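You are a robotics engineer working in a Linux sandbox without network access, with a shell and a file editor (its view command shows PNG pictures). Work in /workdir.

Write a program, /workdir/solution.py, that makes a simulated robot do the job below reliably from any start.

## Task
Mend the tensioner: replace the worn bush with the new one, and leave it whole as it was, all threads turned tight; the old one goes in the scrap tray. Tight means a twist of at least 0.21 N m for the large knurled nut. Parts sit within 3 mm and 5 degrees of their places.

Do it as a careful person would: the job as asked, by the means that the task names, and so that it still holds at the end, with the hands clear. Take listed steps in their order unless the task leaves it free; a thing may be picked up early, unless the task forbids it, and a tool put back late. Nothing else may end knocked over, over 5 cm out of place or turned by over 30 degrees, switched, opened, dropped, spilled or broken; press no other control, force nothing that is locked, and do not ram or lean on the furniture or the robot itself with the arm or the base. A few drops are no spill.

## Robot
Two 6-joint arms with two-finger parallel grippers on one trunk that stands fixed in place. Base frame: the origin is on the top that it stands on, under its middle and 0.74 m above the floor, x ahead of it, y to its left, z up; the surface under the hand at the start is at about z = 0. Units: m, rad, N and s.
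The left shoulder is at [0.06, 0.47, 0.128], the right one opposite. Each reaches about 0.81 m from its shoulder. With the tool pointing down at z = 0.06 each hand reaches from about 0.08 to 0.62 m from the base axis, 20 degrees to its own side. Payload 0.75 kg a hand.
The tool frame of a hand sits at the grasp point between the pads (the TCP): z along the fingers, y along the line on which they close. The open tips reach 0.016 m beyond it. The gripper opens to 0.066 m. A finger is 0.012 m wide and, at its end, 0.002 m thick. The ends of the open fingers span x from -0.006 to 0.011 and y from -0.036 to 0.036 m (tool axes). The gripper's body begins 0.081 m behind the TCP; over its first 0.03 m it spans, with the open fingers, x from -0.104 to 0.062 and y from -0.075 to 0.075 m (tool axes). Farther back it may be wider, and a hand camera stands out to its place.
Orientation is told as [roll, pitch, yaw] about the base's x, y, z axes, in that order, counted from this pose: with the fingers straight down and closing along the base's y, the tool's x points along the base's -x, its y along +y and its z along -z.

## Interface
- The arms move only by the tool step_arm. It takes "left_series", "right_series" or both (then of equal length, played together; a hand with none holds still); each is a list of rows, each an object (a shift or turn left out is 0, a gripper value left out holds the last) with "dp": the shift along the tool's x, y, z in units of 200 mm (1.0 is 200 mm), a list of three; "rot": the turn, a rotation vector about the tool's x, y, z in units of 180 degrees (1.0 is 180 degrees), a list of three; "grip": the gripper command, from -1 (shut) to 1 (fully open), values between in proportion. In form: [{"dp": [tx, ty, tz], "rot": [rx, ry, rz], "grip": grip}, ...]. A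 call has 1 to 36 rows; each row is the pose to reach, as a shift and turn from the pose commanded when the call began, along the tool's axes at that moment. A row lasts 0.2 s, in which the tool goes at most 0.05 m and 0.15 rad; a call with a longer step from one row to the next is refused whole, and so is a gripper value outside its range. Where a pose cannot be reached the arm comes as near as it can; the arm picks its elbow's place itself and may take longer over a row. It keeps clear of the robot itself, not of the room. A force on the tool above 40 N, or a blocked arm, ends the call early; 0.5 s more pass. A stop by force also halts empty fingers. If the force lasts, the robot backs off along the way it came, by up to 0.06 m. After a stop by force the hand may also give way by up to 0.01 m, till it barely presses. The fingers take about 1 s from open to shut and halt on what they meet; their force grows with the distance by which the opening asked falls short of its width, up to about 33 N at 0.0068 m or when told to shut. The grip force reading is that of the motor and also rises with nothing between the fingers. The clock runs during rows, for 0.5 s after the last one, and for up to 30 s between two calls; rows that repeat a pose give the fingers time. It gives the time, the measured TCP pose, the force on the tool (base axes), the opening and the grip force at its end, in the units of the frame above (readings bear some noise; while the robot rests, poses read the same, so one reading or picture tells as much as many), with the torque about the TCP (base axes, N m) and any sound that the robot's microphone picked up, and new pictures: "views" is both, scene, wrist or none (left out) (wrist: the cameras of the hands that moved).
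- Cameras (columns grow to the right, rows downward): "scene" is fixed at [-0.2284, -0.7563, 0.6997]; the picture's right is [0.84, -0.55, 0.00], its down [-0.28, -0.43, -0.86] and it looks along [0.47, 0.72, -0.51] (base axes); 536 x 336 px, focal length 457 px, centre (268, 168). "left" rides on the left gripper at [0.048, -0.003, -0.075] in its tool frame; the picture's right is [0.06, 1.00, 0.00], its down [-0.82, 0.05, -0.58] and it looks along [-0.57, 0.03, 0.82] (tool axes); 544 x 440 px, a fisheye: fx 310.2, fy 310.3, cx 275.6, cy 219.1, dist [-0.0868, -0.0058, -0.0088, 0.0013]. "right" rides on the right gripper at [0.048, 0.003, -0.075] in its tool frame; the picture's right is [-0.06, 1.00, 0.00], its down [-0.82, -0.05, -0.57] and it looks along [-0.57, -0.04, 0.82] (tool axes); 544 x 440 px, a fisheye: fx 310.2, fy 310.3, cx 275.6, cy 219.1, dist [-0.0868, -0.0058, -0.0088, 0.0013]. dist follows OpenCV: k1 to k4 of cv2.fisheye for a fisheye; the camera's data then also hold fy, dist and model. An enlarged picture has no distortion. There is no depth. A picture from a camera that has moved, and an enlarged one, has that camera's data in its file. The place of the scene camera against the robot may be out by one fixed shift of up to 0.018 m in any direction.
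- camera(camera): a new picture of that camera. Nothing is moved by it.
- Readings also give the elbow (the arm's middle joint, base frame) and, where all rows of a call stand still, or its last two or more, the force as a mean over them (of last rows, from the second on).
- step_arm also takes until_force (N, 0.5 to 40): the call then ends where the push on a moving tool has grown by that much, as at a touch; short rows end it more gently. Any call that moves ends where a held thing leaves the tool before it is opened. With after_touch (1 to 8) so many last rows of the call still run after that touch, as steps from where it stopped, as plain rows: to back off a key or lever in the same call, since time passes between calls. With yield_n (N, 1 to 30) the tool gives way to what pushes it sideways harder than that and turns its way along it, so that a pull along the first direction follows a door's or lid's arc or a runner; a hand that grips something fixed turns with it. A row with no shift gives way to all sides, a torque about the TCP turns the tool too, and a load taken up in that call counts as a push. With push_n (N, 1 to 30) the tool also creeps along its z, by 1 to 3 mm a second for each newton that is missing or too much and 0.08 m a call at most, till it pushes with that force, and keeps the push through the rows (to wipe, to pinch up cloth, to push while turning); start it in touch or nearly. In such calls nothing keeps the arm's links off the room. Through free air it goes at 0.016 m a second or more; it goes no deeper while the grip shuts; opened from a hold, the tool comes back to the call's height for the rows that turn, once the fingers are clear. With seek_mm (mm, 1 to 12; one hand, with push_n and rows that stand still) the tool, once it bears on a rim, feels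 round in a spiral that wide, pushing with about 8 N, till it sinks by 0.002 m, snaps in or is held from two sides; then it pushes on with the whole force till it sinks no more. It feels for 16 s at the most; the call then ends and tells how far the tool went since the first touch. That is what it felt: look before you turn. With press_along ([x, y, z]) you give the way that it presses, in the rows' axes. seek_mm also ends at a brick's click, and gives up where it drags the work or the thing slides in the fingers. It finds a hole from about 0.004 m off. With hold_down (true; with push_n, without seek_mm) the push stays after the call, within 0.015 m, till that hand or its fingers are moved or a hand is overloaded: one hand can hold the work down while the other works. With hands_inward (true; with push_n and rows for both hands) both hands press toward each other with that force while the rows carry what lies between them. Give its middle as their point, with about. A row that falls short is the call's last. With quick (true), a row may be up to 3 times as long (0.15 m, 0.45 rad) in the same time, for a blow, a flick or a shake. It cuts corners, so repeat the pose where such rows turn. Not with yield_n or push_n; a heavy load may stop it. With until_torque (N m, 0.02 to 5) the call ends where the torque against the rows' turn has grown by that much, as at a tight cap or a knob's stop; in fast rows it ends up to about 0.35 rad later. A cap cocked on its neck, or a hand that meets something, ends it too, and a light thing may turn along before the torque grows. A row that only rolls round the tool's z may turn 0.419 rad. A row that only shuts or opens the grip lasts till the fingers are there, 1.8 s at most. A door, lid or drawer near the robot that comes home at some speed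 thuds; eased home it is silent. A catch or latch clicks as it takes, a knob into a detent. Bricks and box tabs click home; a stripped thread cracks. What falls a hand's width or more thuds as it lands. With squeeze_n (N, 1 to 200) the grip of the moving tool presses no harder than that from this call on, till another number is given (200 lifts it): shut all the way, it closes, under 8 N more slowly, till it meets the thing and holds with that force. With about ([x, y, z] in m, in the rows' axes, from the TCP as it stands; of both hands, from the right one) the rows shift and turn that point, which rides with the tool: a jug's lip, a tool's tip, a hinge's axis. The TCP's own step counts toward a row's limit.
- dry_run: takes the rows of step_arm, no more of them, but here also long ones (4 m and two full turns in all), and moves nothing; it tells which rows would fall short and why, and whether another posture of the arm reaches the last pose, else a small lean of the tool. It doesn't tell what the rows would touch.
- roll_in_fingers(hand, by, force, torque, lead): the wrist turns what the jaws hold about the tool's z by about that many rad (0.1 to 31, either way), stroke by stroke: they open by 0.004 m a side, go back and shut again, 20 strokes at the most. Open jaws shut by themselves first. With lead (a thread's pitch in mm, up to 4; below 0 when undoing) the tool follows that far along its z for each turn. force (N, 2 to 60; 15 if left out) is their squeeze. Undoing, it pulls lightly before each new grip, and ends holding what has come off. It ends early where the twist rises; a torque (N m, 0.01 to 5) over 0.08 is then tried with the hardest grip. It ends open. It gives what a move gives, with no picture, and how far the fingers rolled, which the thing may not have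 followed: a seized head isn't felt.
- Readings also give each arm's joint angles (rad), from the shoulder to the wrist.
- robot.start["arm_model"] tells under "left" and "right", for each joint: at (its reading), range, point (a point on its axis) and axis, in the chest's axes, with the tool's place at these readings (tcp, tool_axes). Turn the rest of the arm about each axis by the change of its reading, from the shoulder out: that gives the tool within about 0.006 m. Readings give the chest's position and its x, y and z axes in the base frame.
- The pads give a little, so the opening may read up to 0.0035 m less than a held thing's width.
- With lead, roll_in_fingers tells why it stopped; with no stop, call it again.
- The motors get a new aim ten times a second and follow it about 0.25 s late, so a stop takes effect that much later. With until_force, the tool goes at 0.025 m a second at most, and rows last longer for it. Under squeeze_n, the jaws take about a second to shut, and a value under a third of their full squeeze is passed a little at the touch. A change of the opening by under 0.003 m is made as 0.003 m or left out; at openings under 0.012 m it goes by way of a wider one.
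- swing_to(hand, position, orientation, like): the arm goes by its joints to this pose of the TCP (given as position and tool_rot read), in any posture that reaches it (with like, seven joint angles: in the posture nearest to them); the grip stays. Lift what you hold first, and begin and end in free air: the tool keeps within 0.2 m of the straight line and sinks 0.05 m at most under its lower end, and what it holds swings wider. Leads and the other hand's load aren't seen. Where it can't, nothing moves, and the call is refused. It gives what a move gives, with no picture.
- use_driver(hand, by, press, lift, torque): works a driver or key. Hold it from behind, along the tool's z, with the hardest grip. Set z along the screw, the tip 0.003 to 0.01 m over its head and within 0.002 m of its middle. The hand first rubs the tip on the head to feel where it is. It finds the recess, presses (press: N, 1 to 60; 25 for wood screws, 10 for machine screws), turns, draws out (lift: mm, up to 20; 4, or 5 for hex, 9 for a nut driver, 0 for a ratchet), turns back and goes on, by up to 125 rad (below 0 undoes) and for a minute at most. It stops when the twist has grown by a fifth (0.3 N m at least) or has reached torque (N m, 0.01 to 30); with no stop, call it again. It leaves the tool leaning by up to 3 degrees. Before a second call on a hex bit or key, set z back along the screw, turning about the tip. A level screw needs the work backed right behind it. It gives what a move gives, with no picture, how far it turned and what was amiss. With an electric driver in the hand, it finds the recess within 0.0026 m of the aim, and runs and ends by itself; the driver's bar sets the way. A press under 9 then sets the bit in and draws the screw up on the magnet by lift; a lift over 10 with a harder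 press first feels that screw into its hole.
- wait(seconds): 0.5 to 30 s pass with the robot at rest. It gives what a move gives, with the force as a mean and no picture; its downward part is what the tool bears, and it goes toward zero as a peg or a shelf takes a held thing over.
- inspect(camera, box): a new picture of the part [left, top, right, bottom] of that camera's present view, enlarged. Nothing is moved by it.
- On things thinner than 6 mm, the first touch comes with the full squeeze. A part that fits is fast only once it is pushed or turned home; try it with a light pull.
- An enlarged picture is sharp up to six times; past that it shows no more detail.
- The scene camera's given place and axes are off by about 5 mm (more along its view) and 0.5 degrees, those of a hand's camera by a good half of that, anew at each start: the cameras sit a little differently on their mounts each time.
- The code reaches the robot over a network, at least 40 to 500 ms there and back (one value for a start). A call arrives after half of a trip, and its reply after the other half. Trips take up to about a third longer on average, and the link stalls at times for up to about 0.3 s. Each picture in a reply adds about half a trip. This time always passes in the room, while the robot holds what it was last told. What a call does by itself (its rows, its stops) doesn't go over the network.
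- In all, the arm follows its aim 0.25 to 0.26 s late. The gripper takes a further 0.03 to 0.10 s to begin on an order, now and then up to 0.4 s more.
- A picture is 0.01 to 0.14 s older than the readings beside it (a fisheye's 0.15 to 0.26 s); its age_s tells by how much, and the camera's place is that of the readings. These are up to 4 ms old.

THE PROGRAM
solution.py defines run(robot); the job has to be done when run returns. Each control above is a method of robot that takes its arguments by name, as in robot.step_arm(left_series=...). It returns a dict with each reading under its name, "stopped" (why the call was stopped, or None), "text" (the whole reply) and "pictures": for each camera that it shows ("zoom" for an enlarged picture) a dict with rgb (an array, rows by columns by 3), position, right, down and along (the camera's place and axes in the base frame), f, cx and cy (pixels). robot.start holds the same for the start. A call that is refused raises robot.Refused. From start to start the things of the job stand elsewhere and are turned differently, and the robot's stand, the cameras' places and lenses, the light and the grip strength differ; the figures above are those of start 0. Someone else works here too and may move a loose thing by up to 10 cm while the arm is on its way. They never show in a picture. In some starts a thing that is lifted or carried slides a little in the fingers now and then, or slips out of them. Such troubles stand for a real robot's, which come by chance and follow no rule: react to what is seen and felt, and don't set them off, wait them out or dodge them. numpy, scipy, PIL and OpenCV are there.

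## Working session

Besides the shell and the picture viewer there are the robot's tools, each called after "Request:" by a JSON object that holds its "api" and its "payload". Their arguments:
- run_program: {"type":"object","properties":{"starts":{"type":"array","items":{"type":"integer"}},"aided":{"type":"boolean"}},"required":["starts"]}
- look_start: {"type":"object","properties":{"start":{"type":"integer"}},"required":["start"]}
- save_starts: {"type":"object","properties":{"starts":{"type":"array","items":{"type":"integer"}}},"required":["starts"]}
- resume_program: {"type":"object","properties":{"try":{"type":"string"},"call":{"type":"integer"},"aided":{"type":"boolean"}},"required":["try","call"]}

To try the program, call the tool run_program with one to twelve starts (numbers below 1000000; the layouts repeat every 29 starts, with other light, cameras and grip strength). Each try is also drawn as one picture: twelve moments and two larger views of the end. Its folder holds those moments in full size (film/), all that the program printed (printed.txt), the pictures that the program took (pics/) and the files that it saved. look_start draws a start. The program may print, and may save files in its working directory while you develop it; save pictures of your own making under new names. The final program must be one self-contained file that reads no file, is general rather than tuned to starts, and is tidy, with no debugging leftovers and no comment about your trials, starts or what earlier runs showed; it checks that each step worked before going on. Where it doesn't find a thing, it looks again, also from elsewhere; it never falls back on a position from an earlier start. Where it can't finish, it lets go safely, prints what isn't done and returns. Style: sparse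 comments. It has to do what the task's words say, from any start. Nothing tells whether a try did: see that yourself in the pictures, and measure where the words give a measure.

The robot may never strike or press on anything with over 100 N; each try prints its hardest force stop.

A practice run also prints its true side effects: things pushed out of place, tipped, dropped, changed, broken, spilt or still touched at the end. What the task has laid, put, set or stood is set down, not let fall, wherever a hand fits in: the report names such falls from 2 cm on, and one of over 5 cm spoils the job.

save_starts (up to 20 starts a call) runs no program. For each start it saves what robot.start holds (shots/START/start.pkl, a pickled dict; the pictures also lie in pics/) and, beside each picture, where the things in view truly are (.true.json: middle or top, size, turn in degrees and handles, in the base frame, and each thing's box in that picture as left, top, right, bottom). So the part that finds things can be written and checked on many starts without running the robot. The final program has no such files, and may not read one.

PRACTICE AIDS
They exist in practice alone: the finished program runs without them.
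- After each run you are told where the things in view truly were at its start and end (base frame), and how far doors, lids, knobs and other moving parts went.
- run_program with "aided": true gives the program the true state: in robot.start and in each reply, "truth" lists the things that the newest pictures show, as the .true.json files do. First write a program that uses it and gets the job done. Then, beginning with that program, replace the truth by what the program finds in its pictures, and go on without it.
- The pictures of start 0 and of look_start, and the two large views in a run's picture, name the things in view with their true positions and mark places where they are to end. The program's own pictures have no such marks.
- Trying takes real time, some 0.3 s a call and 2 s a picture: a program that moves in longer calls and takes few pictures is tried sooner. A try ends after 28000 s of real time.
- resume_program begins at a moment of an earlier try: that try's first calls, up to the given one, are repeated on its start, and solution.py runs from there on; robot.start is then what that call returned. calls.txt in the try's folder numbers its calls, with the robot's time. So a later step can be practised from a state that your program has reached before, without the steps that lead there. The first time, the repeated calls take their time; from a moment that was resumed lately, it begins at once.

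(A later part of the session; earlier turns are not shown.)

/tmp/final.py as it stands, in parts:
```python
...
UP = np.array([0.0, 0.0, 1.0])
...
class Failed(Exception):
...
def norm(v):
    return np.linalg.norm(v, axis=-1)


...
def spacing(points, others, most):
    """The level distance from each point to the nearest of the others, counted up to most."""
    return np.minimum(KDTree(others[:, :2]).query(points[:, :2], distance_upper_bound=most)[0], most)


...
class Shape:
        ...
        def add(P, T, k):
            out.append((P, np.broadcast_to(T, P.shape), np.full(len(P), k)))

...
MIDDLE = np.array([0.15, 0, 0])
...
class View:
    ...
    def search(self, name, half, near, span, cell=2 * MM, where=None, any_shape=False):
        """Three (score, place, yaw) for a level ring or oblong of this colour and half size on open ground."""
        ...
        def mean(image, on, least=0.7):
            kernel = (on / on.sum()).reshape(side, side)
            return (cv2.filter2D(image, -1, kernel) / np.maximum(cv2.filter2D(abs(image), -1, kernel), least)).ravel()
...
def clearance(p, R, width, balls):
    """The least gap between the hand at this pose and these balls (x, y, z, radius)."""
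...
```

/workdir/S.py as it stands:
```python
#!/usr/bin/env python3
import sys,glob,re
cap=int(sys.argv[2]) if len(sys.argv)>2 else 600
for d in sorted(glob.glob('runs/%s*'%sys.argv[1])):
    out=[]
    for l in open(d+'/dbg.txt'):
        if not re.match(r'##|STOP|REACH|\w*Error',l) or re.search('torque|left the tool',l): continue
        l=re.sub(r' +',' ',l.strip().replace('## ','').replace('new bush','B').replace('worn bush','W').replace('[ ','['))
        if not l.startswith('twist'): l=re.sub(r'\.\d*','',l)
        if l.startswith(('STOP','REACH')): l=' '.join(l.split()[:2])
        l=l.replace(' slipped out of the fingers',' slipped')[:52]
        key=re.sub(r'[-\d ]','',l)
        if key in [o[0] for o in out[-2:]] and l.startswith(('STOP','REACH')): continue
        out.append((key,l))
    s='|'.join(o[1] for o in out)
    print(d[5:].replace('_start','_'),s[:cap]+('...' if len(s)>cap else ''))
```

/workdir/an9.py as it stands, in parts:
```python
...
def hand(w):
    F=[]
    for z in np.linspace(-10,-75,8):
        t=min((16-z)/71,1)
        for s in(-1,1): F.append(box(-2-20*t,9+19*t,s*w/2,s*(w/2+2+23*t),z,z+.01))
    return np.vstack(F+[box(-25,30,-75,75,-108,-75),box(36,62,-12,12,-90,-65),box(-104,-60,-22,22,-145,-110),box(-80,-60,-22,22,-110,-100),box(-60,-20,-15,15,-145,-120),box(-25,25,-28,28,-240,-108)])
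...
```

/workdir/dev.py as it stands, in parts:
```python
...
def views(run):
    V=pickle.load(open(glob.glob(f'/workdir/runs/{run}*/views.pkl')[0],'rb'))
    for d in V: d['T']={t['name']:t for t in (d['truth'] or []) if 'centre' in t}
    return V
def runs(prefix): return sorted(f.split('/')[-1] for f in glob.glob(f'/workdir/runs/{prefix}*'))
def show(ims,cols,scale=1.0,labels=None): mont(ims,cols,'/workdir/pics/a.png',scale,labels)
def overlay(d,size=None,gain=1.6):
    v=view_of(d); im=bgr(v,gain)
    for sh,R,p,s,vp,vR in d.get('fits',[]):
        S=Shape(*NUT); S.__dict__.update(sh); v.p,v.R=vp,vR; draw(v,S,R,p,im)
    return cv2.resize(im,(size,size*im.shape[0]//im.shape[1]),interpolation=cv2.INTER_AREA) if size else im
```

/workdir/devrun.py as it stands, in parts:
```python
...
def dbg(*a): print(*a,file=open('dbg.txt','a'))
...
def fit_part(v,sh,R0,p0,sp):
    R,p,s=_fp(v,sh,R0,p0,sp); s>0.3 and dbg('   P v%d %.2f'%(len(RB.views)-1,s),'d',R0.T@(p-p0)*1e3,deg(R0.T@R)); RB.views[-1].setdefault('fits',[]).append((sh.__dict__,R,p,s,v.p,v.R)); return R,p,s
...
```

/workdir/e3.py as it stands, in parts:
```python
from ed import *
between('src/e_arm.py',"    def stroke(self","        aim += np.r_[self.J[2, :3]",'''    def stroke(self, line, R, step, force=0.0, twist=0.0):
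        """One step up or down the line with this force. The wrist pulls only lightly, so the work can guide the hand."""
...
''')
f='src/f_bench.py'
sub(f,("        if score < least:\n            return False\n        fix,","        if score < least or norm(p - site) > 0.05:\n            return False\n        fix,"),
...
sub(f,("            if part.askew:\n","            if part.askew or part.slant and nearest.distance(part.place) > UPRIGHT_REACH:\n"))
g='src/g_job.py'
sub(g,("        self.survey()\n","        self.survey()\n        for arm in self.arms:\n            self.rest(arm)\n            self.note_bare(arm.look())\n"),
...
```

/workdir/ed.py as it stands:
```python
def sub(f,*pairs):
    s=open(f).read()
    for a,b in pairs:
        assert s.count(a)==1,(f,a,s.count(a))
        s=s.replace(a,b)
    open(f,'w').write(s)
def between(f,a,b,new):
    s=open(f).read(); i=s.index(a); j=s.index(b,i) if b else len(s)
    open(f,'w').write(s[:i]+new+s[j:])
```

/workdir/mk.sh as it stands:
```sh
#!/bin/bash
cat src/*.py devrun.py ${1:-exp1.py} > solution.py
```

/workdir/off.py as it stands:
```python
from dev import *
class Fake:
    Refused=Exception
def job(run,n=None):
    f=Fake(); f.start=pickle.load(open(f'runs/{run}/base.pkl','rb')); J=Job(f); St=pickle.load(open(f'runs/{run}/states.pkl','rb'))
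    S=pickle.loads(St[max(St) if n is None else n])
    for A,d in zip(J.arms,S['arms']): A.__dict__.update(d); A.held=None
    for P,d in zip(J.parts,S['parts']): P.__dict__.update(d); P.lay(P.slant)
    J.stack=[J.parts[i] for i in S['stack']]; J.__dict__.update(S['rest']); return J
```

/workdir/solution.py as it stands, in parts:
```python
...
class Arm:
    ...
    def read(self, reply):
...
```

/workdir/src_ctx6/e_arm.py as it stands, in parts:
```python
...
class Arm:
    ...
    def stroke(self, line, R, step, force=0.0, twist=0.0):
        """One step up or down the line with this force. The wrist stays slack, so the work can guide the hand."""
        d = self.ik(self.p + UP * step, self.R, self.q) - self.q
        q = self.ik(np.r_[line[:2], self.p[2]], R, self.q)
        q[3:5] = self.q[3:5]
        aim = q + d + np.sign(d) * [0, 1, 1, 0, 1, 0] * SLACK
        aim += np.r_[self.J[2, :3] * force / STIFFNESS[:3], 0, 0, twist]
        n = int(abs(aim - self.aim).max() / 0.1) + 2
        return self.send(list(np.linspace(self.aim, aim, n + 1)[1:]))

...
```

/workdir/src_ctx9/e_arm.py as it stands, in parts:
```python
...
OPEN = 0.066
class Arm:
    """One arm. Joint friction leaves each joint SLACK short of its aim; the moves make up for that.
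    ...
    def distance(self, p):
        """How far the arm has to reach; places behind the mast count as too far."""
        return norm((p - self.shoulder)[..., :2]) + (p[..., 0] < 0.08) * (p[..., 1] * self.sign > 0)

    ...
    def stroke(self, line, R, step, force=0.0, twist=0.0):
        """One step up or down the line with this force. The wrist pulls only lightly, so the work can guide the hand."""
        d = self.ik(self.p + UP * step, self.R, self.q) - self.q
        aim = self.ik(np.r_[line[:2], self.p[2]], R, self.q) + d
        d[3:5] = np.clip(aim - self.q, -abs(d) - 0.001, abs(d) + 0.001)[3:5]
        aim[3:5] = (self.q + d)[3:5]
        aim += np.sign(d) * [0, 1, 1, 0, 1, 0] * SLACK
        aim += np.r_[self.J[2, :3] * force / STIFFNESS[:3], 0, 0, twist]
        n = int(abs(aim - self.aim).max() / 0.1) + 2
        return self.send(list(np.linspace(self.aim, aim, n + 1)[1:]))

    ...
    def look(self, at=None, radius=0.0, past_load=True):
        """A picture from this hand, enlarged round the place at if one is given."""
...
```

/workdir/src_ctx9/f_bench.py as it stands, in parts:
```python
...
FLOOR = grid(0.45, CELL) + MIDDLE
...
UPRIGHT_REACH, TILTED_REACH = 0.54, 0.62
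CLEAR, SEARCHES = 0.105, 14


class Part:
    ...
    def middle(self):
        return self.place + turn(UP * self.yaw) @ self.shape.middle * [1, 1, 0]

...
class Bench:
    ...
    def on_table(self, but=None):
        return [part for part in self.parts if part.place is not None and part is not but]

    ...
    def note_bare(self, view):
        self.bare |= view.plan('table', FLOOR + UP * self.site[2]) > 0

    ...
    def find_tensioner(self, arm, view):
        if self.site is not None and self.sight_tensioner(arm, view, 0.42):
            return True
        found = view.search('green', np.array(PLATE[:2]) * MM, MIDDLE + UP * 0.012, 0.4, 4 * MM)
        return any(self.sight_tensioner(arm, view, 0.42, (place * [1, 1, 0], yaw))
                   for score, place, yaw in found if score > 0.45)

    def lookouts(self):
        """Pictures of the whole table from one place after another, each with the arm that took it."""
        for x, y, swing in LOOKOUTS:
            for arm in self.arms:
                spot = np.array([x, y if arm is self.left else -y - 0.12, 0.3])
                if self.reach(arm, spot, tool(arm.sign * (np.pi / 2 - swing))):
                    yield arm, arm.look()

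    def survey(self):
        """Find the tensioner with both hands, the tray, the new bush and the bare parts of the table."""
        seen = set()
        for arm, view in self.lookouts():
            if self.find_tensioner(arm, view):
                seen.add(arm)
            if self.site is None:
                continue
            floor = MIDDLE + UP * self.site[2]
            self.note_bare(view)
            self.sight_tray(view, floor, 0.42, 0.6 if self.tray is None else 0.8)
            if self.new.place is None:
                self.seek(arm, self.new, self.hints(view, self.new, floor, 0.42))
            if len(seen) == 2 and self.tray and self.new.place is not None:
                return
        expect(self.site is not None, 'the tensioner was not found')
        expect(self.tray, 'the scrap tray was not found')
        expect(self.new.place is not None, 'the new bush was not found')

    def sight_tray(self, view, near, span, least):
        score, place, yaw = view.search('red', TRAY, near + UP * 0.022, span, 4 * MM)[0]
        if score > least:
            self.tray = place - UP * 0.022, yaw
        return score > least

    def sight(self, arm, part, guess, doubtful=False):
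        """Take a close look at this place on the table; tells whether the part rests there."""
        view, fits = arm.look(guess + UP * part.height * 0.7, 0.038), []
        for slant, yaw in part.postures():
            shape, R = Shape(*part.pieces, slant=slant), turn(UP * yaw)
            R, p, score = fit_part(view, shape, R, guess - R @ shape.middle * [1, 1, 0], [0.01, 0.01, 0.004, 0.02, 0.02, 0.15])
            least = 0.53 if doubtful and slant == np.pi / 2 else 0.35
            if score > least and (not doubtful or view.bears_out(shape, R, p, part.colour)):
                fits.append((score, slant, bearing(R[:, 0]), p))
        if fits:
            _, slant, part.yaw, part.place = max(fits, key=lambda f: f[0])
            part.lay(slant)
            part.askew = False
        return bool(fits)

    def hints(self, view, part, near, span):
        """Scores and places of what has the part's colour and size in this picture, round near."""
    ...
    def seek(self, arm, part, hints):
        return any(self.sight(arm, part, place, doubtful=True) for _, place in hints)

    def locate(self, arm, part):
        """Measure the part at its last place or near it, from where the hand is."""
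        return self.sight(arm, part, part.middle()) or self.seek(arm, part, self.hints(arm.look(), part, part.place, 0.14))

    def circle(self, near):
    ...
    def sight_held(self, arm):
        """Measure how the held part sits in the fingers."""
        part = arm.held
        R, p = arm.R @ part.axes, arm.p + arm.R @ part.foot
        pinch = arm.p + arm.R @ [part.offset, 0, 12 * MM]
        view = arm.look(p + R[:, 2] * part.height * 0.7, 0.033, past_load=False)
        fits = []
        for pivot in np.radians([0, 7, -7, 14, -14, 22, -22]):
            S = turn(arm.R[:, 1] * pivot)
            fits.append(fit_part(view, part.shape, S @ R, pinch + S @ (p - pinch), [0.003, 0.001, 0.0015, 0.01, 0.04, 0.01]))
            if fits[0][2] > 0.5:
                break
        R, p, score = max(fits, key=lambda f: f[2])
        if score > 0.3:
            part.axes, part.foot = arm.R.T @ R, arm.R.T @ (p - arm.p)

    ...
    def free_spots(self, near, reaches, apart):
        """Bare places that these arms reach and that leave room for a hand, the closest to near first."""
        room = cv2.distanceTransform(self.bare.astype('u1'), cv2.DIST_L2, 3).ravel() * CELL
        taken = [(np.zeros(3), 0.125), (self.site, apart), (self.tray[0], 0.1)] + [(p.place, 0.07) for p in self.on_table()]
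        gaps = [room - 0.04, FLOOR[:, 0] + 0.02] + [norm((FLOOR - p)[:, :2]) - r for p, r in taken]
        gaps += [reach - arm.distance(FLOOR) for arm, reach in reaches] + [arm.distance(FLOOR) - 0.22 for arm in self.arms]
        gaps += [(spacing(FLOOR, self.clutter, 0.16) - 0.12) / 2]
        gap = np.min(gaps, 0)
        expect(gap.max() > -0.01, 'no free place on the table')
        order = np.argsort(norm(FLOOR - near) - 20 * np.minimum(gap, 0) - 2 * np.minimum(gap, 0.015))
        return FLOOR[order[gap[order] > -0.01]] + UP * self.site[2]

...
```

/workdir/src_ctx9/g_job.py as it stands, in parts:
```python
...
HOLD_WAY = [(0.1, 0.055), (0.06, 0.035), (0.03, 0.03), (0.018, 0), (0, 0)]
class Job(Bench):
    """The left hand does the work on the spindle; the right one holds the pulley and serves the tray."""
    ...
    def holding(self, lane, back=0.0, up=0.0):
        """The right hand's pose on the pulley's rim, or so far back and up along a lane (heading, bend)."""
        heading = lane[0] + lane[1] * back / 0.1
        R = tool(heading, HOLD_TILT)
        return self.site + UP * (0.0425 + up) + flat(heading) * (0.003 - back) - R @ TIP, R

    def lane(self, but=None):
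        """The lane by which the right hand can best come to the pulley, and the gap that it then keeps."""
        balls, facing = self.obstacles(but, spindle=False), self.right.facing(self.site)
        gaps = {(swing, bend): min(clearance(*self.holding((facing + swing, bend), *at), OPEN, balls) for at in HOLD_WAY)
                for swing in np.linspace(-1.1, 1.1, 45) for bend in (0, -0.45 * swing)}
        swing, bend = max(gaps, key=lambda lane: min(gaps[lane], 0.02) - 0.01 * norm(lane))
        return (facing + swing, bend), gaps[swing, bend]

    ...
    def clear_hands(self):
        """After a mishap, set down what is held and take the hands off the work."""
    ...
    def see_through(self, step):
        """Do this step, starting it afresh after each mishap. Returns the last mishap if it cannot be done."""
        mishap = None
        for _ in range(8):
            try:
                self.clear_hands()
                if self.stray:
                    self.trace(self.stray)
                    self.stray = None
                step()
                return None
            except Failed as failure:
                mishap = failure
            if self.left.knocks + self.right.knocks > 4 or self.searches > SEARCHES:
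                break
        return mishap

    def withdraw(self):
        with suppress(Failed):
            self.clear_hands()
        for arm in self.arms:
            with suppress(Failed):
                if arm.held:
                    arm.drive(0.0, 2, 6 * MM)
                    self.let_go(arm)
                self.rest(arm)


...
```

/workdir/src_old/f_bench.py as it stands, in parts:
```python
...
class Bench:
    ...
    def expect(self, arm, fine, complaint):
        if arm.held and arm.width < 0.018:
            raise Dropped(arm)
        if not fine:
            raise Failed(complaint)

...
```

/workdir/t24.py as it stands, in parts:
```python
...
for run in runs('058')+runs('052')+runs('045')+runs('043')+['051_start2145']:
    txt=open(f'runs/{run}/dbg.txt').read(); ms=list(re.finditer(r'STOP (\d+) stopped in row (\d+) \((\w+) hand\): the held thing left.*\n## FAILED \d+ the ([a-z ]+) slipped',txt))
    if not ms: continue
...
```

```bash
cd /workdir && python3 - <<'E'
from ed import *
between('src/f_bench.py','    def survey(self):','    def sight_tray(self','''    def survey(self):
        """Find the tensioner with both hands, the tray, the new bush and the bare parts of the table."""
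        seen, tray, bush = set(), False, self.new.place is not None or self.new in self.stack
        for arm, view in self.lookouts():
            if self.find_tensioner(arm, view):
                seen.add(arm)
            if self.site is None:
                continue
            floor = MIDDLE + UP * self.site[2]
            self.note_bare(view)
            tray |= self.sight_tray(view, floor, 0.42, 0.8 if tray else 0.6)
            bush = bush or self.seek(arm, self.new, self.hints(view, self.new, floor, 0.42))
            if len(seen) == 2 and tray and bush:
                return
        expect(self.site is not None, 'the tensioner was not found')
        expect(self.tray, 'the scrap tray was not found')
        expect(bush, 'the new bush was not found')

''')
sub('src/e_arm.py',('"""One step up or down the line with this force. The wrist pulls only lightly, so the work can guide the hand."""','"""One step up or down the line with this force. The wrist stays slack, so the work can guide the hand."""'))
sub('src/f_bench.py',
("""            R, p, score = fit_part(view, shape, R, guess - R @ shape.middle * [1, 1, 0], [0.01, 0.01, 0.004, 0.02, 0.02, 0.15])
""","""            R, p, score = fit_part(view, shape, R, guess - R @ shape.middle * [1, 1, 0], ON_TABLE)
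"""),
("""        return self.sight(arm, part, part.middle()) or self.seek(arm, part, self.hints(arm.look(), part, part.place, 0.14))
""","""        return (self.sight(arm, part, part.middle())
                or self.seek(arm, part, self.hints(arm.look(), part, part.place, 0.14)))
"""),
("pinch + S @ (p - pinch), [0.003, 0.001, 0.0015, 0.01, 0.04, 0.01]))","pinch + S @ (p - pinch), IN_HAND))"),
("CLEAR, SEARCHES = 0.105, 14\n","CLEAR, SEARCHES = 0.105, 14\nON_TABLE, IN_HAND = (0.01, 0.01, 0.004, 0.02, 0.02, 0.15), (0.003, 0.001, 0.0015, 0.01, 0.04, 0.01)\n"),
("""        taken = [(np.zeros(3), 0.125), (self.site, apart), (self.tray[0], 0.1)] + [(p.place, 0.07) for p in self.on_table()]
        gaps = [room - 0.04, FLOOR[:, 0] + 0.02] + [norm((FLOOR - p)[:, :2]) - r for p, r in taken]
        gaps += [reach - arm.distance(FLOOR) for arm, reach in reaches] + [arm.distance(FLOOR) - 0.22 for arm in self.arms]
        gaps += [(spacing(FLOOR, self.clutter, 0.16) - 0.12) / 2]
""","""        taken = [(np.zeros(3), 0.125), (self.site, apart), (self.tray[0], 0.1)]
        taken += [(part.place, 0.07) for part in self.on_table()] + [(arm.shoulder, 0.22) for arm in self.arms]
        gaps = [room - 0.04, FLOOR[:, 0] + 0.02, (spacing(FLOOR, self.clutter, 0.16) - 0.12) / 2]
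        gaps += [norm((FLOOR - p)[:, :2]) - r for p, r in taken]
        gaps += [reach - arm.distance(FLOOR) for arm, reach in reaches]
"""))
sub('src/g_job.py',
("""        gaps = {(swing, bend): min(clearance(*self.holding((facing + swing, bend), *at), OPEN, balls) for at in HOLD_WAY)
                for swing in np.linspace(-1.1, 1.1, 45) for bend in (0, -0.45 * swing)}
""","""
        def gap(lane):
            return min(clearance(*self.holding(lane, *at), OPEN, balls) for at in HOLD_WAY)
        gaps = {(swing, bend): gap((facing + swing, bend))
                for swing in np.linspace(-1.1, 1.1, 45) for bend in (0, -0.45 * swing)}
"""),
("""                    self.stray = None
                step()
                return None
            except Failed as failure:
""","""                    self.stray = None
                elif mishap:
                    self.survey()
                step()
                return None
            except Exception as failure:
"""),
("""        with suppress(Failed):
            self.clear_hands()
        for arm in self.arms:
            with suppress(Failed):
""","""        with suppress(Exception):
            self.clear_hands()
        for arm in self.arms:
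            with suppress(Exception):
"""))
E
cat >> devrun.py <<'E'
def _exc(name):
    f=getattr(_Job,name)
    def g(*a,**k):
        try: return f(*a,**k)
        except Failed: raise
        except Exception: dbg('## EXC',traceback.format_exc()[-600:]); raise
    g.__name__=name; setattr(_Job,name,g)
import traceback
for _n in 'look_round take_off_nut take_off_collar take_out_bush scrap_bush fit_bush fit_collar fit_nut clear_hands trace survey'.split(): _exc(_n)
E
cat > exp_fail.py <<'E'
RNG=np.random.default_rng(); FIRED={}
_st=Arm.send
def send(A,aims):
    k=FIRED.get('step')
    if k and FIRED[k]>0:
        FIRED[k]-=1
        if FIRED[k]==0: raise Failed('PRACTICE fault in '+k)
    return _st(A,aims)
Arm.send=send
_see2=Job.see_through
def see2(J,step):
    k=FIRED['step']=step.__name__
    FIRED[k]=int(RNG.integers(1,{'look_round':7,'take_off_nut':45,'take_off_collar':24,'take_out_bush':75,'scrap_bush':24,'fit_bush':95,'fit_collar':60,'fit_nut':95}[k])) if RNG.random()<0.5 else 0
    return _see2(J,step)
Job.see_through=see2
E
cat exp_full.py >> exp_fail.py; sed -n '/def see_through/,$p' src/g_job.py; awk 'length>120{print FILENAME":"FNR}' src/*.py
```

```text
    def see_through(self, step):
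        """Do this step, starting it afresh after each mishap. Returns the last mishap if it cannot be done."""
        mishap = None
        for _ in range(8):
            try:
                self.clear_hands()
                if self.stray:
                    self.trace(self.stray)
                    self.stray = None
                elif mishap:
                    self.survey()
                step()
                return None
            except Exception as failure:
                mishap = failure
            if self.left.knocks + self.right.knocks > 4 or self.searches > SEARCHES:
                break
        return mishap

    def withdraw(self):
        with suppress(Exception):
            self.clear_hands()
        for arm in self.arms:
            with suppress(Exception):
                if arm.held:
                    arm.drive(0.0, 2, 6 * MM)
                    self.let_go(arm)
                self.rest(arm)


def run(robot):
    job = Job(robot)
    steps = [job.look_round, job.take_off_nut, job.take_off_collar, job.take_out_bush, job.scrap_bush,
             job.fit_bush, job.fit_collar, job.fit_nut]
    undone = []
    while steps:
        step = steps.pop(0)
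        mishap = job.see_through(step)
        if mishap:
            print('Could not %s: %s.' % (step.__name__.replace('_', ' '), mishap))
            undone.append(step)
            if step != job.scrap_bush:
                break
            job.stray = None
    job.withdraw()
    undone = [step.__name__.replace('_', ' ') for step in undone + steps]
    print('Not done: %s.' % ', '.join(undone) if undone else 'The bush is replaced and the nut is tight.')
```

```bash
cd /workdir; ./mk.sh exp_fail.py && python3 -c "import ast;ast.parse(open('solution.py').read())"
```

```text
(no output)
```

Request:
{"api": "run_program", "payload": {"starts": [3013,3014,3015,3016,3017,3018,3019,3020]}}

```text
start 3013: the program ran to its end; ended at 828 s after 599 calls; force stops 0; side effects: none; picture: runs/059_start3013/film.png
truly, at the start (base frame, m): jockey pulley middle [0.16, 0.09, 0.037], turned -90.0 degrees; new bush middle [0.3, 0.106, 0.017], turned -79.0 degrees; steel end collar middle [0.16, 0.09, 0.065], turned -90.0 degrees; large knurled nut middle [0.16, 0.09, 0.077], turned -90.0 degrees; worn bush middle [0.16, 0.09, 0.043], turned -90.0 degrees; scrap tray top [0.279, -0.08, 0.004], turned 49.0 degrees; scrap tray middle [0.279, -0.08, 0.015], turned 49.0 degrees; leaflet middle [0.503, 0.048, 0.133], turned -87.0 degrees
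truly, at the end (base frame, m): jockey pulley middle [0.16, 0.09, 0.037], turned -89.0 degrees; new bush middle [0.16, 0.09, 0.043], turned -103.0 degrees; steel end collar middle [0.16, 0.09, 0.065], turned -78.0 degrees; large knurled nut middle [0.16, 0.09, 0.077], turned -89.0 degrees; worn bush middle [0.279, -0.081, 0.021], turned 108.0 degrees; scrap tray top [0.279, -0.08, 0.004], turned 49.0 degrees; scrap tray middle [0.279, -0.08, 0.015], turned 49.0 degrees; bronze billet middle [0.56, -0.41, 0.031], turned -90.0 degrees; leaflet middle [0.503, 0.048, 0.133], turned -87.0 degrees; axle grease tin middle [0.55, 0.56, 0.035], turned -5.0 degrees
The bush is replaced and the nut is tight.

start 3014: the program ran to its end; ended at 743 s after 520 calls; force stops 0; side effects: none; picture: runs/059_start3014/film.png
truly, at the start (base frame, m): jockey pulley middle [0.26, 0.09, 0.037], turned -90.0 degrees; new bush middle [0.218, -0.039, 0.017], turned -139.0 degrees; steel end collar middle [0.26, 0.09, 0.065], turned -90.0 degrees; large knurled nut middle [0.26, 0.09, 0.077], turned -90.0 degrees; worn bush middle [0.26, 0.09, 0.043], turned -90.0 degrees; scrap tray top [0.365, -0.217, 0.004], turned -112.0 degrees; scrap tray middle [0.365, -0.217, 0.015], turned -112.0 degrees; leaflet middle [0.555, 0.161, 0.133], turned -82.0 degrees
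truly, at the end (base frame, m): jockey pulley middle [0.26, 0.09, 0.037], turned -110.0 degrees; new bush middle [0.26, 0.09, 0.043], turned -143.0 degrees; steel end collar middle [0.26, 0.091, 0.065], turned -90.0 degrees; large knurled nut middle [0.26, 0.09, 0.077], turned -85.0 degrees; worn bush middle [0.366, -0.218, 0.021], turned 6.0 degrees; scrap tray top [0.365, -0.217, 0.004], turned -112.0 degrees; scrap tray middle [0.365, -0.217, 0.015], turned -112.0 degrees; leaflet middle [0.555, 0.161, 0.133], turned -82.0 degrees
The bush is replaced and the nut is tight.

start 3015: the program ran to its end; ended at 992 s after 669 calls; force stops 0; side effects: none; picture: runs/059_start3015/film.png
truly, at the start (base frame, m): jockey pulley middle [0.31, 0.04, 0.037], turned -90.0 degrees; new bush middle [0.179, -0.05, 0.017], turned 35.0 degrees; steel end collar middle [0.31, 0.04, 0.065], turned -90.0 degrees; large knurled nut middle [0.31, 0.04, 0.077], turned -90.0 degrees; worn bush middle [0.31, 0.04, 0.043], turned -90.0 degrees; scrap tray top [0.36, -0.124, 0.004], turned 85.0 degrees; scrap tray middle [0.36, -0.124, 0.015], turned 85.0 degrees; leaflet middle [0.626, 0.007, 0.133], turned -86.0 degrees
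truly, at the end (base frame, m): jockey pulley middle [0.31, 0.04, 0.037], turned -99.0 degrees; new bush middle [0.31, 0.04, 0.043], turned 10.0 degrees; steel end collar middle [0.31, 0.04, 0.065], turned -89.0 degrees; large knurled nut middle [0.31, 0.04, 0.077], turned -104.0 degrees; worn bush middle [0.359, -0.125, 0.021], turned 137.0 degrees; scrap tray top [0.36, -0.124, 0.004], turned 85.0 degrees; scrap tray middle [0.36, -0.124, 0.015], turned 85.0 degrees
The bush is replaced and the nut is tight.

start 3016: the program ran to its end; ended at 766 s after 577 calls; force stops 0; side effects: none; picture: runs/059_start3016/film.png
truly, at the start (base frame, m): jockey pulley middle [0.16, 0.09, 0.037], turned -90.0 degrees; new bush middle [0.075, 0.152, 0.017], turned -11.0 degrees; large knurled nut middle [0.16, 0.09, 0.077], turned -90.0 degrees; scrap tray top [0.139, -0.085, 0.004], turned -115.0 degrees; bronze billet middle [0.56, -0.41, 0.031], turned -90.0 degrees; axle grease tin middle [0.55, 0.56, 0.035], turned -5.0 degrees; leaflet middle [0.462, 0.148, 0.133], turned -77.0 degrees
truly, at the end (base frame, m): jockey pulley middle [0.16, 0.09, 0.037], turned -87.0 degrees; new bush middle [0.16, 0.09, 0.043], turned 20.0 degrees; steel end collar middle [0.16, 0.09, 0.065], turned -93.0 degrees; large knurled nut middle [0.16, 0.09, 0.077], turned -91.0 degrees; worn bush middle [0.141, -0.082, 0.021], turned 33.0 degrees; scrap tray top [0.139, -0.085, 0.004], turned -115.0 degrees; leaflet middle [0.462, 0.148, 0.133], turned -77.0 degrees; scrap tray middle [0.139, -0.085, 0.015], turned -115.0 degrees; bronze billet middle [0.56, -0.41, 0.031], turned -90.0 degrees; axle grease tin middle [0.55, 0.56, 0.035], turned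 -5.0 degrees
The bush is replaced and the nut is tight.

start 3017: the program ran to its end; ended at 907 s after 689 calls; force stops 0; side effects: none; picture: runs/059_start3017/film.png
truly, at the start (base frame, m): jockey pulley middle [0.26, 0.09, 0.037], turned -90.0 degrees; new bush middle [0.364, 0.068, 0.017], turned 170.0 degrees; steel end collar middle [0.26, 0.09, 0.065], turned -90.0 degrees; large knurled nut middle [0.26, 0.09, 0.077], turned -90.0 degrees; worn bush middle [0.26, 0.09, 0.043], turned -90.0 degrees; scrap tray top [0.298, -0.141, 0.004], turned -80.0 degrees; scrap tray middle [0.298, -0.141, 0.015], turned -80.0 degrees; leaflet middle [0.569, 0.176, 0.133], turned -95.0 degrees
truly, at the end (base frame, m): jockey pulley middle [0.26, 0.09, 0.037], turned -107.0 degrees; new bush middle [0.26, 0.09, 0.043], turned 123.0 degrees; steel end collar middle [0.26, 0.09, 0.065], turned -85.0 degrees; large knurled nut middle [0.26, 0.09, 0.077], turned -99.0 degrees; worn bush middle [0.302, -0.142, 0.021], turned 133.0 degrees; scrap tray top [0.298, -0.141, 0.004], turned -80.0 degrees; scrap tray middle [0.298, -0.141, 0.015], turned -80.0 degrees; leaflet middle [0.569, 0.176, 0.133], turned -95.0 degrees
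The bush is replaced and the nut is tight.

start 3018: the program ran to its end; ended at 1633 s after 950 calls; force stops 1, the hardest at 58 N; side effects: none; picture: runs/059_start3018/film.png
truly, at the start (base frame, m): jockey pulley middle [0.26, 0.09, 0.037], turned -90.0 degrees; new bush middle [0.135, -0.063, 0.017], turned 81.0 degrees; steel end collar middle [0.26, 0.09, 0.065], turned -90.0 degrees; large knurled nut middle [0.26, 0.09, 0.077], turned -90.0 degrees; worn bush middle [0.26, 0.09, 0.043], turned -90.0 degrees; scrap tray top [0.278, -0.234, 0.004], turned -118.0 degrees; leaflet middle [0.516, 0.009, 0.133], turned -88.0 degrees; scrap tray middle [0.278, -0.234, 0.015], turned -118.0 degrees
truly, at the end (base frame, m): jockey pulley middle [0.26, 0.09, 0.037], turned -89.0 degrees; new bush middle [0.136, -0.063, 0.017], turned 81.0 degrees; steel end collar middle [0.279, 0.228, 0.005], turned -75.0 degrees; large knurled nut middle [0.197, 0.209, 0.007], turned 119.0 degrees; worn bush middle [0.207, -0.169, 0.017], turned 19.0 degrees; scrap tray top [0.275, -0.258, 0.004], turned -108.0 degrees; scrap tray middle [0.275, -0.258, 0.015], turned -108.0 degrees; leaflet middle [0.516, 0.009, 0.133], turned -88.0 degrees
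Could not scrap bush: the worn bush cannot be got back.
Could not fit bush: the new bush slipped out of the fingers.
Not done: scrap bush, fit bush, fit collar, fit nut.

start 3019: the program ran to its end; ended at 784 s after 616 calls; force stops 0; side effects: none; picture: runs/059_start3019/film.png
truly, at the start (base frame, m): jockey pulley middle [0.11, 0.04, 0.037], turned -90.0 degrees; new bush middle [0.057, -0.079, 0.017], turned -170.0 degrees; steel end collar middle [0.11, 0.04, 0.065], turned -90.0 degrees; large knurled nut middle [0.11, 0.04, 0.077], turned -90.0 degrees; worn bush middle [0.11, 0.04, 0.043], turned -90.0 degrees; scrap tray top [0.177, -0.247, 0.004], turned -55.0 degrees; leaflet middle [0.432, -0.054, 0.133], turned -78.0 degrees; scrap tray middle [0.177, -0.247, 0.015], turned -55.0 degrees; bronze billet middle [0.51, -0.46, 0.031], turned -90.0 degrees
truly, at the end (base frame, m): jockey pulley middle [0.11, 0.04, 0.037], turned -98.0 degrees; new bush middle [0.11, 0.04, 0.043], turned -91.0 degrees; steel end collar middle [0.11, 0.04, 0.065], turned -67.0 degrees; large knurled nut middle [0.11, 0.04, 0.077], turned -87.0 degrees; worn bush middle [0.172, -0.246, 0.021], turned 22.0 degrees; scrap tray top [0.177, -0.247, 0.004], turned -55.0 degrees; scrap tray middle [0.177, -0.247, 0.015], turned -55.0 degrees; leaflet middle [0.432, -0.054, 0.133], turned -78.0 degrees; bronze billet middle [0.51, -0.46, 0.031], turned -90.0 degrees; axle grease tin middle [0.5, 0.51, 0.035], turned -5.0 degrees
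The bush is replaced and the nut is tight.

start 3020: the program ran to its end; ended at 1002 s after 666 calls; force stops 0; side effects: none; picture: runs/059_start3020/film.png
truly, at the start (base frame, m): jockey pulley middle [0.11, 0.04, 0.037], turned -90.0 degrees; new bush middle [0.116, -0.085, 0.017], turned 50.0 degrees; steel end collar middle [0.11, 0.04, 0.065], turned -90.0 degrees; large knurled nut middle [0.11, 0.04, 0.077], turned -90.0 degrees; worn bush middle [0.11, 0.04, 0.043], turned -90.0 degrees; scrap tray top [0.052, -0.225, 0.004], turned 135.0 degrees; leaflet middle [0.385, -0.073, 0.133], turned -107.0 degrees; scrap tray middle [0.052, -0.225, 0.015], turned 135.0 degrees
truly, at the end (base frame, m): jockey pulley middle [0.11, 0.04, 0.037], turned -91.0 degrees; new bush middle [0.11, 0.04, 0.043], turned 95.0 degrees; steel end collar middle [0.11, 0.041, 0.065], turned -89.0 degrees; large knurled nut middle [0.11, 0.04, 0.077], turned -87.0 degrees; worn bush middle [0.05, -0.223, 0.021], turned 61.0 degrees; scrap tray top [0.052, -0.225, 0.004], turned 135.0 degrees; leaflet middle [0.385, -0.073, 0.133], turned -107.0 degrees; bronze billet middle [0.51, -0.46, 0.031], turned -90.0 degrees; axle grease tin middle [0.5, 0.51, 0.035], turned -5.0 degrees; scrap tray middle [0.052, -0.225, 0.015], turned 135.0 degrees
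The bush is replaced and the nut is tight.
```

```bash
cd /workdir && ./S.py 059 420 | sed 's/PRACTICE fault in/PF/g'; grep -l EXC runs/059*/dbg.txt; grep -E '^##|^STOP|^REACH|=====' runs/059_start3018/dbg.txt | sed -n '/take_out/,$p' | cut -c1-90 | head -50
```

```text
059_3013 FAILED 56 PF take_off_nut|FAILED 184 PF take_out_bush|FAILED 367 PF fit_bush|twist 0.38
059_3014 FAILED 92 PF take_off_collar|twist 0.40
059_3015 FAILED 72 PF take_off_nut|FAILED 229 PF take_out_bush|found W [261 323 -1 ] 0|no pick W|FAILED 338 the B slipped|found B [183 115 -1] 0|FAILED 456 PF fit_collar|twist 0.45
059_3016 FAILED 74 PF take_off_nut|FAILED 226 PF scrap_bush|FAILED 419 PF fit_collar|FAILED 477 PF fit_nut|twist 0.39
059_3017 FAILED 64 PF take_off_nut|FAILED 110 no grip on the nut|found nut [301 193 2] 0|FAILED 140 PF take_off_collar|FAILED 269 PF scrap_bush|no pick B|FAILED 470 PF fit_collar|twist 0.39
059_3018 FAILED 1 PF look_round|FAILED 53 PF take_off_nut|FAILED 117 PF take_off_collar|FAILED 238 PF take_out_bush|FAILED 262 PF scrap_bush|found W [224 190 0] 78|no pick W|dislodged W [160 288 0] 78|no pick W|stand_up W [160 288 0] 78 33|stand_up W [177 289 -6] 0 34|found W [211 -37 -3] 0 askew|no pick W|found W [230 -53 -3] 0 askew|dislodged W [230 ...
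059_3019 FAILED 6 PF look_round|FAILED 243 PF scrap_bush|no pick nut|twist 0.38
059_3020 FAILED 7 PF look_round|FAILED 88 PF take_off_nut|REACH 278|FAILED 318 PF scrap_bush|FAILED 523 PF fit_nut|twist 0.37
===== take_out_bush call 157 t 254.2
## FAILED 238 PRACTICE fault in take_out_bush
===== scrap_bush call 244 t 384.7
## FAILED 262 PRACTICE fault in scrap_bush
STOP 296 stopped in row 5 (left hand): the held thing left the tool; the commanded pose is
## found worn bush [224.82 190.4    0.49] 78.0 
## no pick worn bush
## dislodged worn bush [160.16 288.18   0.84] 78.0 
## no pick worn bush
## stand_up worn bush [160.16 288.18   0.84] 78.0 33
## stand_up worn bush [177.75 289.8   -6.17] 0.0 34
## found worn bush [211.34 -37.98  -3.31] 0.0 askew
## no pick worn bush
## found worn bush [230.14 -53.18  -3.31] 0.0 askew
## dislodged worn bush [230.14 -53.18  -3.31] 0.0 askew
## dislodged worn bush [ 200.72 -121.34   -3.53] 180.0 
## found worn bush [ 193.48 -134.26   -0.65] 0.0 
## no pick worn bush
## found worn bush [ 193.43 -134.31   -0.53] 0.0 
## no pick worn bush
## found worn bush [ 183.03 -146.71   -3.31] 0.0 askew
## no pick worn bush
STOP 672 stopped in row 1 (right hand): the held thing left the tool; the commanded pose i
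## found worn bush [ 211.83 -169.91   -3.31] 0.0 askew
## dislodged worn bush [ 211.83 -169.91   -3.31] 0.0 askew
STOP 715 stopped in row 1 (right hand): the force on the tool passed its limit at 58 N (th
## dislodged worn bush [ 199.33 -161.05   -7.79] 180.0 
## found worn bush [ 194.32 -167.3    -1.62] 0.0 
## no pick worn bush
## found worn bush [ 194.55 -167.26   -1.17] 0.0 
## no pick worn bush
## found worn bush [ 194.27 -166.77   -0.87] 0.0 
## no pick worn bush
## found worn bush [ 194.56 -166.86   -0.9 ] 0.0 
## no pick worn bush
## FAILED 898 could not pick up the worn bush
## found worn bush [ 201.37 -165.27    5.83] 0.0 
## no pick worn bush
## found worn bush [ 200.61 -165.02    5.3 ] 0.0 
## no pick worn bush
## FAILED 932 the worn bush cannot be got back
===== fit_bush call 932 t 1597.5
STOP 946 stopped in row 2 (left hand): the held thing left the tool; the commanded pose is
## FAILED 946 the new bush slipped out of the fingers
===== end 950 1633.3
```

```bash
cd /workdir && grep -v -E '^   [PT] |^    s|tray' runs/059_start3018/dbg.txt | grep -B5 -A6 'STOP 296' | cut -c1-130; echo ...; grep -v -E '^   [PT] |^    s|tray|goto' runs/059_start3018/dbg.txt | sed -n '/stand_up worn bush \[177/,/found worn bush \[ 183/p' | grep -v 'False.*0\.[012].$' | cut -c1-125 | head -50
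```

```text
  sight v59 worn bush False [ 236.   -254.54   -3.31]  slant 0 yaw -73 0.22
  sight v60 worn bush False [ 246.   -232.54   -3.31]  slant 0 yaw -73 0.19
  hints v61 []
  hints v62 [('0.75', array([ 324., -210.]))]
  sight v63 worn bush False [ 323.6  -210.4    -3.31]  slant 0 yaw -73 0.22
STOP 296 stopped in row 5 (left hand): the held thing left the tool; the commanded pose is now the measured one
 goto True [-1.05  0.22 -3.32] l #297 t504 p[318.9  50.2 296.7] w0.0 F[-2.9  5.6 -4.9] T[-1.13 -0.62  0.07]
  hints v64 [('0.49', array([  76., -140.]))]
  sight v65 worn bush False [  75.6  -140.4    -3.31]  slant 0 yaw -73 0.18
  hints v66 []
  hints v67 [('0.76', array([218., 180.])), ('0.54', array([ 62., -72.])), ('0.50', array([ 50., -94.]))]
  sight v68 worn bush False [217.6  179.6   -3.31]  slant 0 yaw -73 0.27
...
## stand_up worn bush [177.75 289.8   -6.17] 0.0 34
  hints v89 [('0.95', array([189., 273.]))]
  sight v90 worn bush True [189.35 273.4   -3.31] [-5.24  4.76  4.06] slant 0 yaw 34 0.59
  sight v91 worn bush True [184.11 278.16   0.75] [0.46 0.16 0.64] slant 0 yaw 34 0.59
  sight v92 worn bush True [184.57 278.32   1.39] [ 0.85  0.48 -0.06] slant 0 yaw 34 0.58
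 close worn bush True l #410 t658 p[187.8 276.1  45.3] w31.0 F[ 4.9 -6.6  0.1] T[ 0.23  0.09 -0.05]
  held [ 3.77  0.06 43.36] [-0.14  0.58  0.  ] []
  held [ 3.81  0.13 43.26] [-0.3   0.77  0.  ] []
 set [ 0.21 -0.03 -0.  ] l #424 t676 p[212.6 -32.7  91.2] w48.0 F[ 0.5  0.  -4.6] T[-0.18 -0.17 -0.02]
  sight v96 worn bush True [212.19 -30.78   5.05] [-0.45  1.2  -0.26]  0.53
  hints v98 [('0.94', array([213., -16.]))]
  hints v100 [('0.95', array([217., -12.])), ('0.64', array([215., -38.])), ('0.43', array([217.,  12.]))]
  sight v101 worn bush False [217.34 -11.98  -3.31]  slant 0 yaw -74 0.31
  hints v104 [('0.95', array([195., -20.])), ('0.65', array([177.,  -4.])), ('0.64', array([211., -38.]))]
  sight v105 worn bush False [195.34 -19.98  -3.31]  slant 0 yaw -74 0.31
  hints v108 [('0.94', array([235., -28.])), ('0.56', array([259., -30.])), ('0.44', array([211., -32.]))]
  hints v112 [('0.95', array([197., -34.])), ('0.51', array([175., -44.]))]
  hints v115 [('0.95', array([223., -42.])), ('0.75', array([121., -90.])), ('0.51', array([ 237., -256.]))]
  sight v117 worn bush False [121.34 -89.98  -3.31]  slant 0 yaw -74 0.31
## found worn bush [211.34 -37.98  -3.31] 0.0 askew
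## no pick worn bush
  hints v119 [('0.74', array([213., -14.])), ('0.55', array([209., -38.]))]
  hints v120 [('0.75', array([217.,  -3.])), ('0.53', array([211., -39.]))]
  hints v121 [('0.94', array([246., -35.])), ('0.55', array([230., -53.]))]
  sight v122 worn bush False [246.14 -35.18  -3.31]  slant 0 yaw -74 0.34
  hints v124 [('0.95', array([220., -43.])), ('0.48', array([198., -33.])), ('0.43', array([238., -59.]))]
  sight v125 worn bush False [220.14 -43.18  -3.31]  slant 0 yaw -74 0.34
  hints v128 [('0.94', array([264., -57.])), ('0.72', array([288., -57.])), ('0.64', array([240., -47.]))]
  hints v132 [('0.98', array([222., -59.])), ('0.51', array([200., -49.]))]
  hints v135 [('0.95', array([250., -69.])), ('0.75', array([120., -89.])), ('0.53', array([ 236., -251.]))]
  sight v137 worn bush False [120.14 -89.18  -3.31]  slant 0 yaw -74 0.32
## found worn bush [230.14 -53.18  -3.31] 0.0 askew
## dislodged worn bush [230.14 -53.18  -3.31] 0.0 askew
  hints v139 [('0.96', array([242., -36.])), ('0.60', array([240., -82.])), ('0.53', array([220., -46.]))]
  hints v140 [('0.75', array([243., -30.])), ('0.47', array([265., -20.])), ('0.43', array([243.,  -6.]))]
 set [ 0.21 -0.11 -0.  ] r #542 t866 p[ 203.  -106.3   85.7] w48.2 F[ 0.1  1.4 -5. ] T[ 0.2  -0.04 -0.04]
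  sight v142 worn bush False [ 204.57 -106.71   -4.2 ]  slant 0 yaw 68 0.31
  hints v143 [('0.94', array([ 204., -119.])), ('0.46', array([214., -97.])), ('0.44', array([190., -99.]))]
  sight v144 worn bush True [ 204.17 -119.11   -4.2 ] [-3.45 -2.23  0.67] slant 180 yaw 69 0.36
## dislodged worn bush [ 200.72 -121.34   -3.53] 180.0 
  sight v145 worn bush False [ 200.72 -121.34   -3.31]  slant 180 yaw 69 0.30
  hints v146 [('0.95', array([ 202., -126.])), ('0.59', array([ 212., -104.]))]
  hints v149 [('0.93', array([ 206., -124.])), ('0.49', array([ 200., -148.])), ('0.44', array([ 222., -106.]))]
  sight v150 worn bush False [ 206.32 -123.74   -3.31]  slant 180 yaw 69 0.33
  hints v153 [('0.95', array([ 182., -128.])), ('0.63', array([ 160., -118.])), ('0.59', array([ 200., -144.]))]
  sight v154 worn bush False [ 182.32 -127.74   -3.31]  slant 180 yaw 69 0.31
  hints v157 [('0.92', array([ 228., -142.])), ('0.43', array([ 246., -232.]))]
  hints v160 [('0.95', array([ 180., -150.])), ('0.64', array([ 158., -160.])), ('0.59', array([ 202., -140.]))]
  hints v164 [('0.94', array([ 208., -160.])), ('0.61', array([ 210., -184.])), ('0.55', array([ 198., -138.]))]
  hints v168 [('0.91', array([ 194., -142.])), ('0.54', array([ 194., -118.]))]
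```

```bash
cd /workdir && grep -v -E '^   [PT] |^    s|tray' runs/059_start3018/dbg.txt | sed -n '/FAILED 238/,/sight v5[0-9]/p' | cut -c1-125 | head -30; grep -E 'v9[6-9]|v101|v145|v150' runs/059_start3018/dbg.txt | cut -c1-120; cat > t19.py <<'E'
from off import *
V=views('059_start3018')
def best(d):
    d=dict(d,fits=[max(d['fits'],key=lambda f:f[3])] if d.get('fits') else []); return overlay(d,330,1.3)
I=(96,97,98,101,105,122,145,150)
show([best(V[i]) for i in I],4,labels=[str(i) for i in I])
E
python3 t19.py
```

```text
## FAILED 238 PRACTICE fault in take_out_bush
 goto True [ 0.94  2.32 -3.87] l #239 t376 p[214.  -34.6 121.1] w31.0 F[ 1.   0.1 -6.6] T[-0.22  0.   -0.02]
 survey [249.32  89.4   -3.08] [-14.69  12.78  10.97] [array([ 3.78, -2.34,  0.02]), array([ 0.59, -0.48,  0.02])] [ 0.13 -0.
===== scrap_bush call 244 t 384.7
  sight v40 worn bush False [212.4  -34.14  -3.08]   0.07
  hints v41 []
  hints v42 []
  hints v43 []
  hints v44 []
  hints v45 []
  hints v46 [('0.56', array([ 230., -237.])), ('0.41', array([ 232., -213.]))]
  sight v47 worn bush False [ 230.   -236.54   -3.08]  slant 0 yaw -73 0.21
  sight v48 worn bush False [ 232.   -212.54   -3.08]  slant 0 yaw -73 0.16
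## FAILED 262 PRACTICE fault in scrap_bush
 survey [249.88  90.83  -3.31] [-14.96  20.26  21.66] [array([ 4.07, -2.38,  0.02]), array([-1.15, -1.05,  0.03])] [ 0.13 -0.
  sight v51 worn bush False [212.4  -34.14  -3.31]  slant 0 yaw -73 0.07
   P v96 0.53 d [-1.28 -0.09 -0.26] [-0.17  0.88 -0.07]
  sight v96 worn bush True [212.19 -30.78   5.05] [-0.45  1.2  -0.26]  0.53
  sight v97 worn bush False [211.74 -29.58  -3.31]   0.22
  hints v98 [('0.94', array([213., -16.]))]
  sight v99 worn bush False [213.34 -15.98  -3.31]   0.25
   P v101 0.31 d [ 5.2  -4.54  4.5 ] [ 0.29  0.03 -0.12]
  sight v101 worn bush False [217.34 -11.98  -3.31]  slant 0 yaw -74 0.31
   P v145 0.30 d [-2.99 -2.46 -3.46] [-0.17  0.89  0.42]
  sight v145 worn bush False [ 200.72 -121.34   -3.31]  slant 180 yaw 69 0.30
   P v150 0.33 d [-6.74  1.9   7.12] [-0.34  0.29  0.  ]
  sight v150 worn bush False [ 206.32 -123.74   -3.31]  slant 180 yaw 69 0.33
```

View /workdir/pics/a.png

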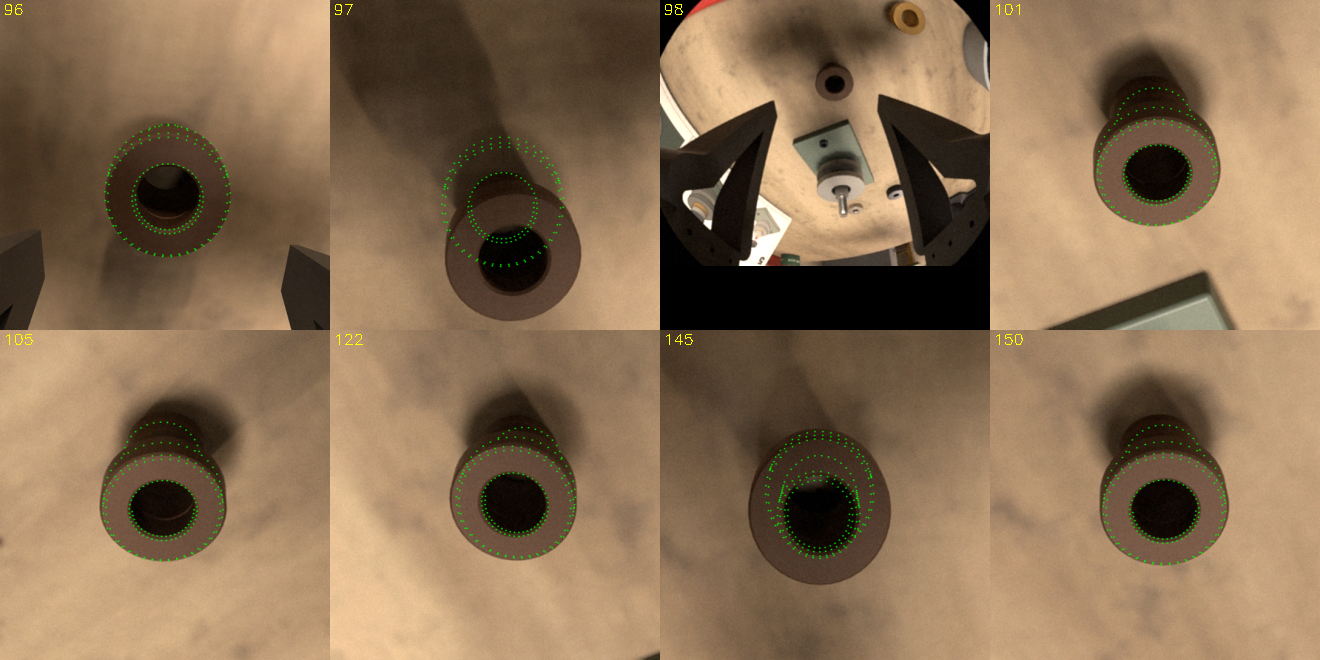

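```bash
cd /workdir && cat > t25.py <<'E'
from off import *
import re
rows=[]
for run in runs('052')+runs('058')+runs('045')+runs('043'):
    St=pickle.load(open(f'runs/{run}/states.pkl','rb')); txt=open(f'runs/{run}/dbg.txt').read()
    c={m[1]:int(m[2]) for m in re.finditer(r'===== (\w+) call (\d+)',txt)}
    if 'fit_bush' not in c: continue
    a,b=(pickle.loads(St[c[k]]) for k in ('take_off_nut','scrap_bush'))
    seg=txt[txt.index('===== scrap_bush'):txt.index('===== fit_bush')]
    m=re.search(r'close worn bush True r',seg); s=re.findall(r'sight v\d+ worn bush (\w+) \[(.*?)\] (?:\[(.*?)\])?',seg[:m.start()]) if m else []
    z=float(s[-1][1].split()[2])+float(s[-1][2].split()[2])-b['rest']['site'][2]*1e3 if s else np.nan
    rows.append([a['rest']['site'][2]*1e3,b['rest']['site'][2]*1e3,a['arms'][1]['shift'][2]*1e3,b['arms'][1]['shift'][2]*1e3,z,s[0][0]=='False' if s else np.nan])
R=np.array(rows); print(len(R),'site0 site1 shift0 shift1 partz firstfail'); print(np.nanmean(R,0)); print(np.nanstd(R,0)); print(np.nanmin(R,0)); print(np.nanmax(R,0))
ok=~np.isnan(R[:,4]); print('true shift',np.mean((R[:,3]-R[:,4])[ok]),np.std((R[:,3]-R[:,4])[ok]))
E
python3 t25.py; grep -E '^   T v' runs/059_start3018/dbg.txt | tail -7 | cut -c1-90
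```

```text
48 site0 site1 shift0 shift1 partz firstfail
[-2.45  0.14  2.28  5.48  5.08  0.15]
[3.15 1.57 2.75 2.75 1.81 0.35]
[-9.83 -3.21 -3.88 -1.09  1.82  0.  ]
[ 3.86  4.02  7.9  13.96 10.92  1.  ]
true shift 0.39966308507518716 2.5495826886291635
   T v34 2 0.54 d [ 0.84  0.34 -0.1 ] [-0.14  0.18  0.28]
   T v38 0 0.64 d [-5.78  1.21 -5.91] [-0.38  0.15 -2.69]
   T v39 0 0.51 d [ 0.29 -3.73  2.13] [0.97 1.83 2.72]
   T v49 0 0.62 d [ 0.38  0.21 -0.28] [-0.29  0.03 -2.79]
   T v50 0 0.51 d [-2.22  0.02 -2.16] [1.75 0.52 3.31]
   T v358 0 0.62 d [-0.05 -0.15  0.12] [ 0.2  -0.14 -3.41]
   T v359 0 0.51 d [-0.35  0.67  2.35] [-0.09  0.37  3.43]
```

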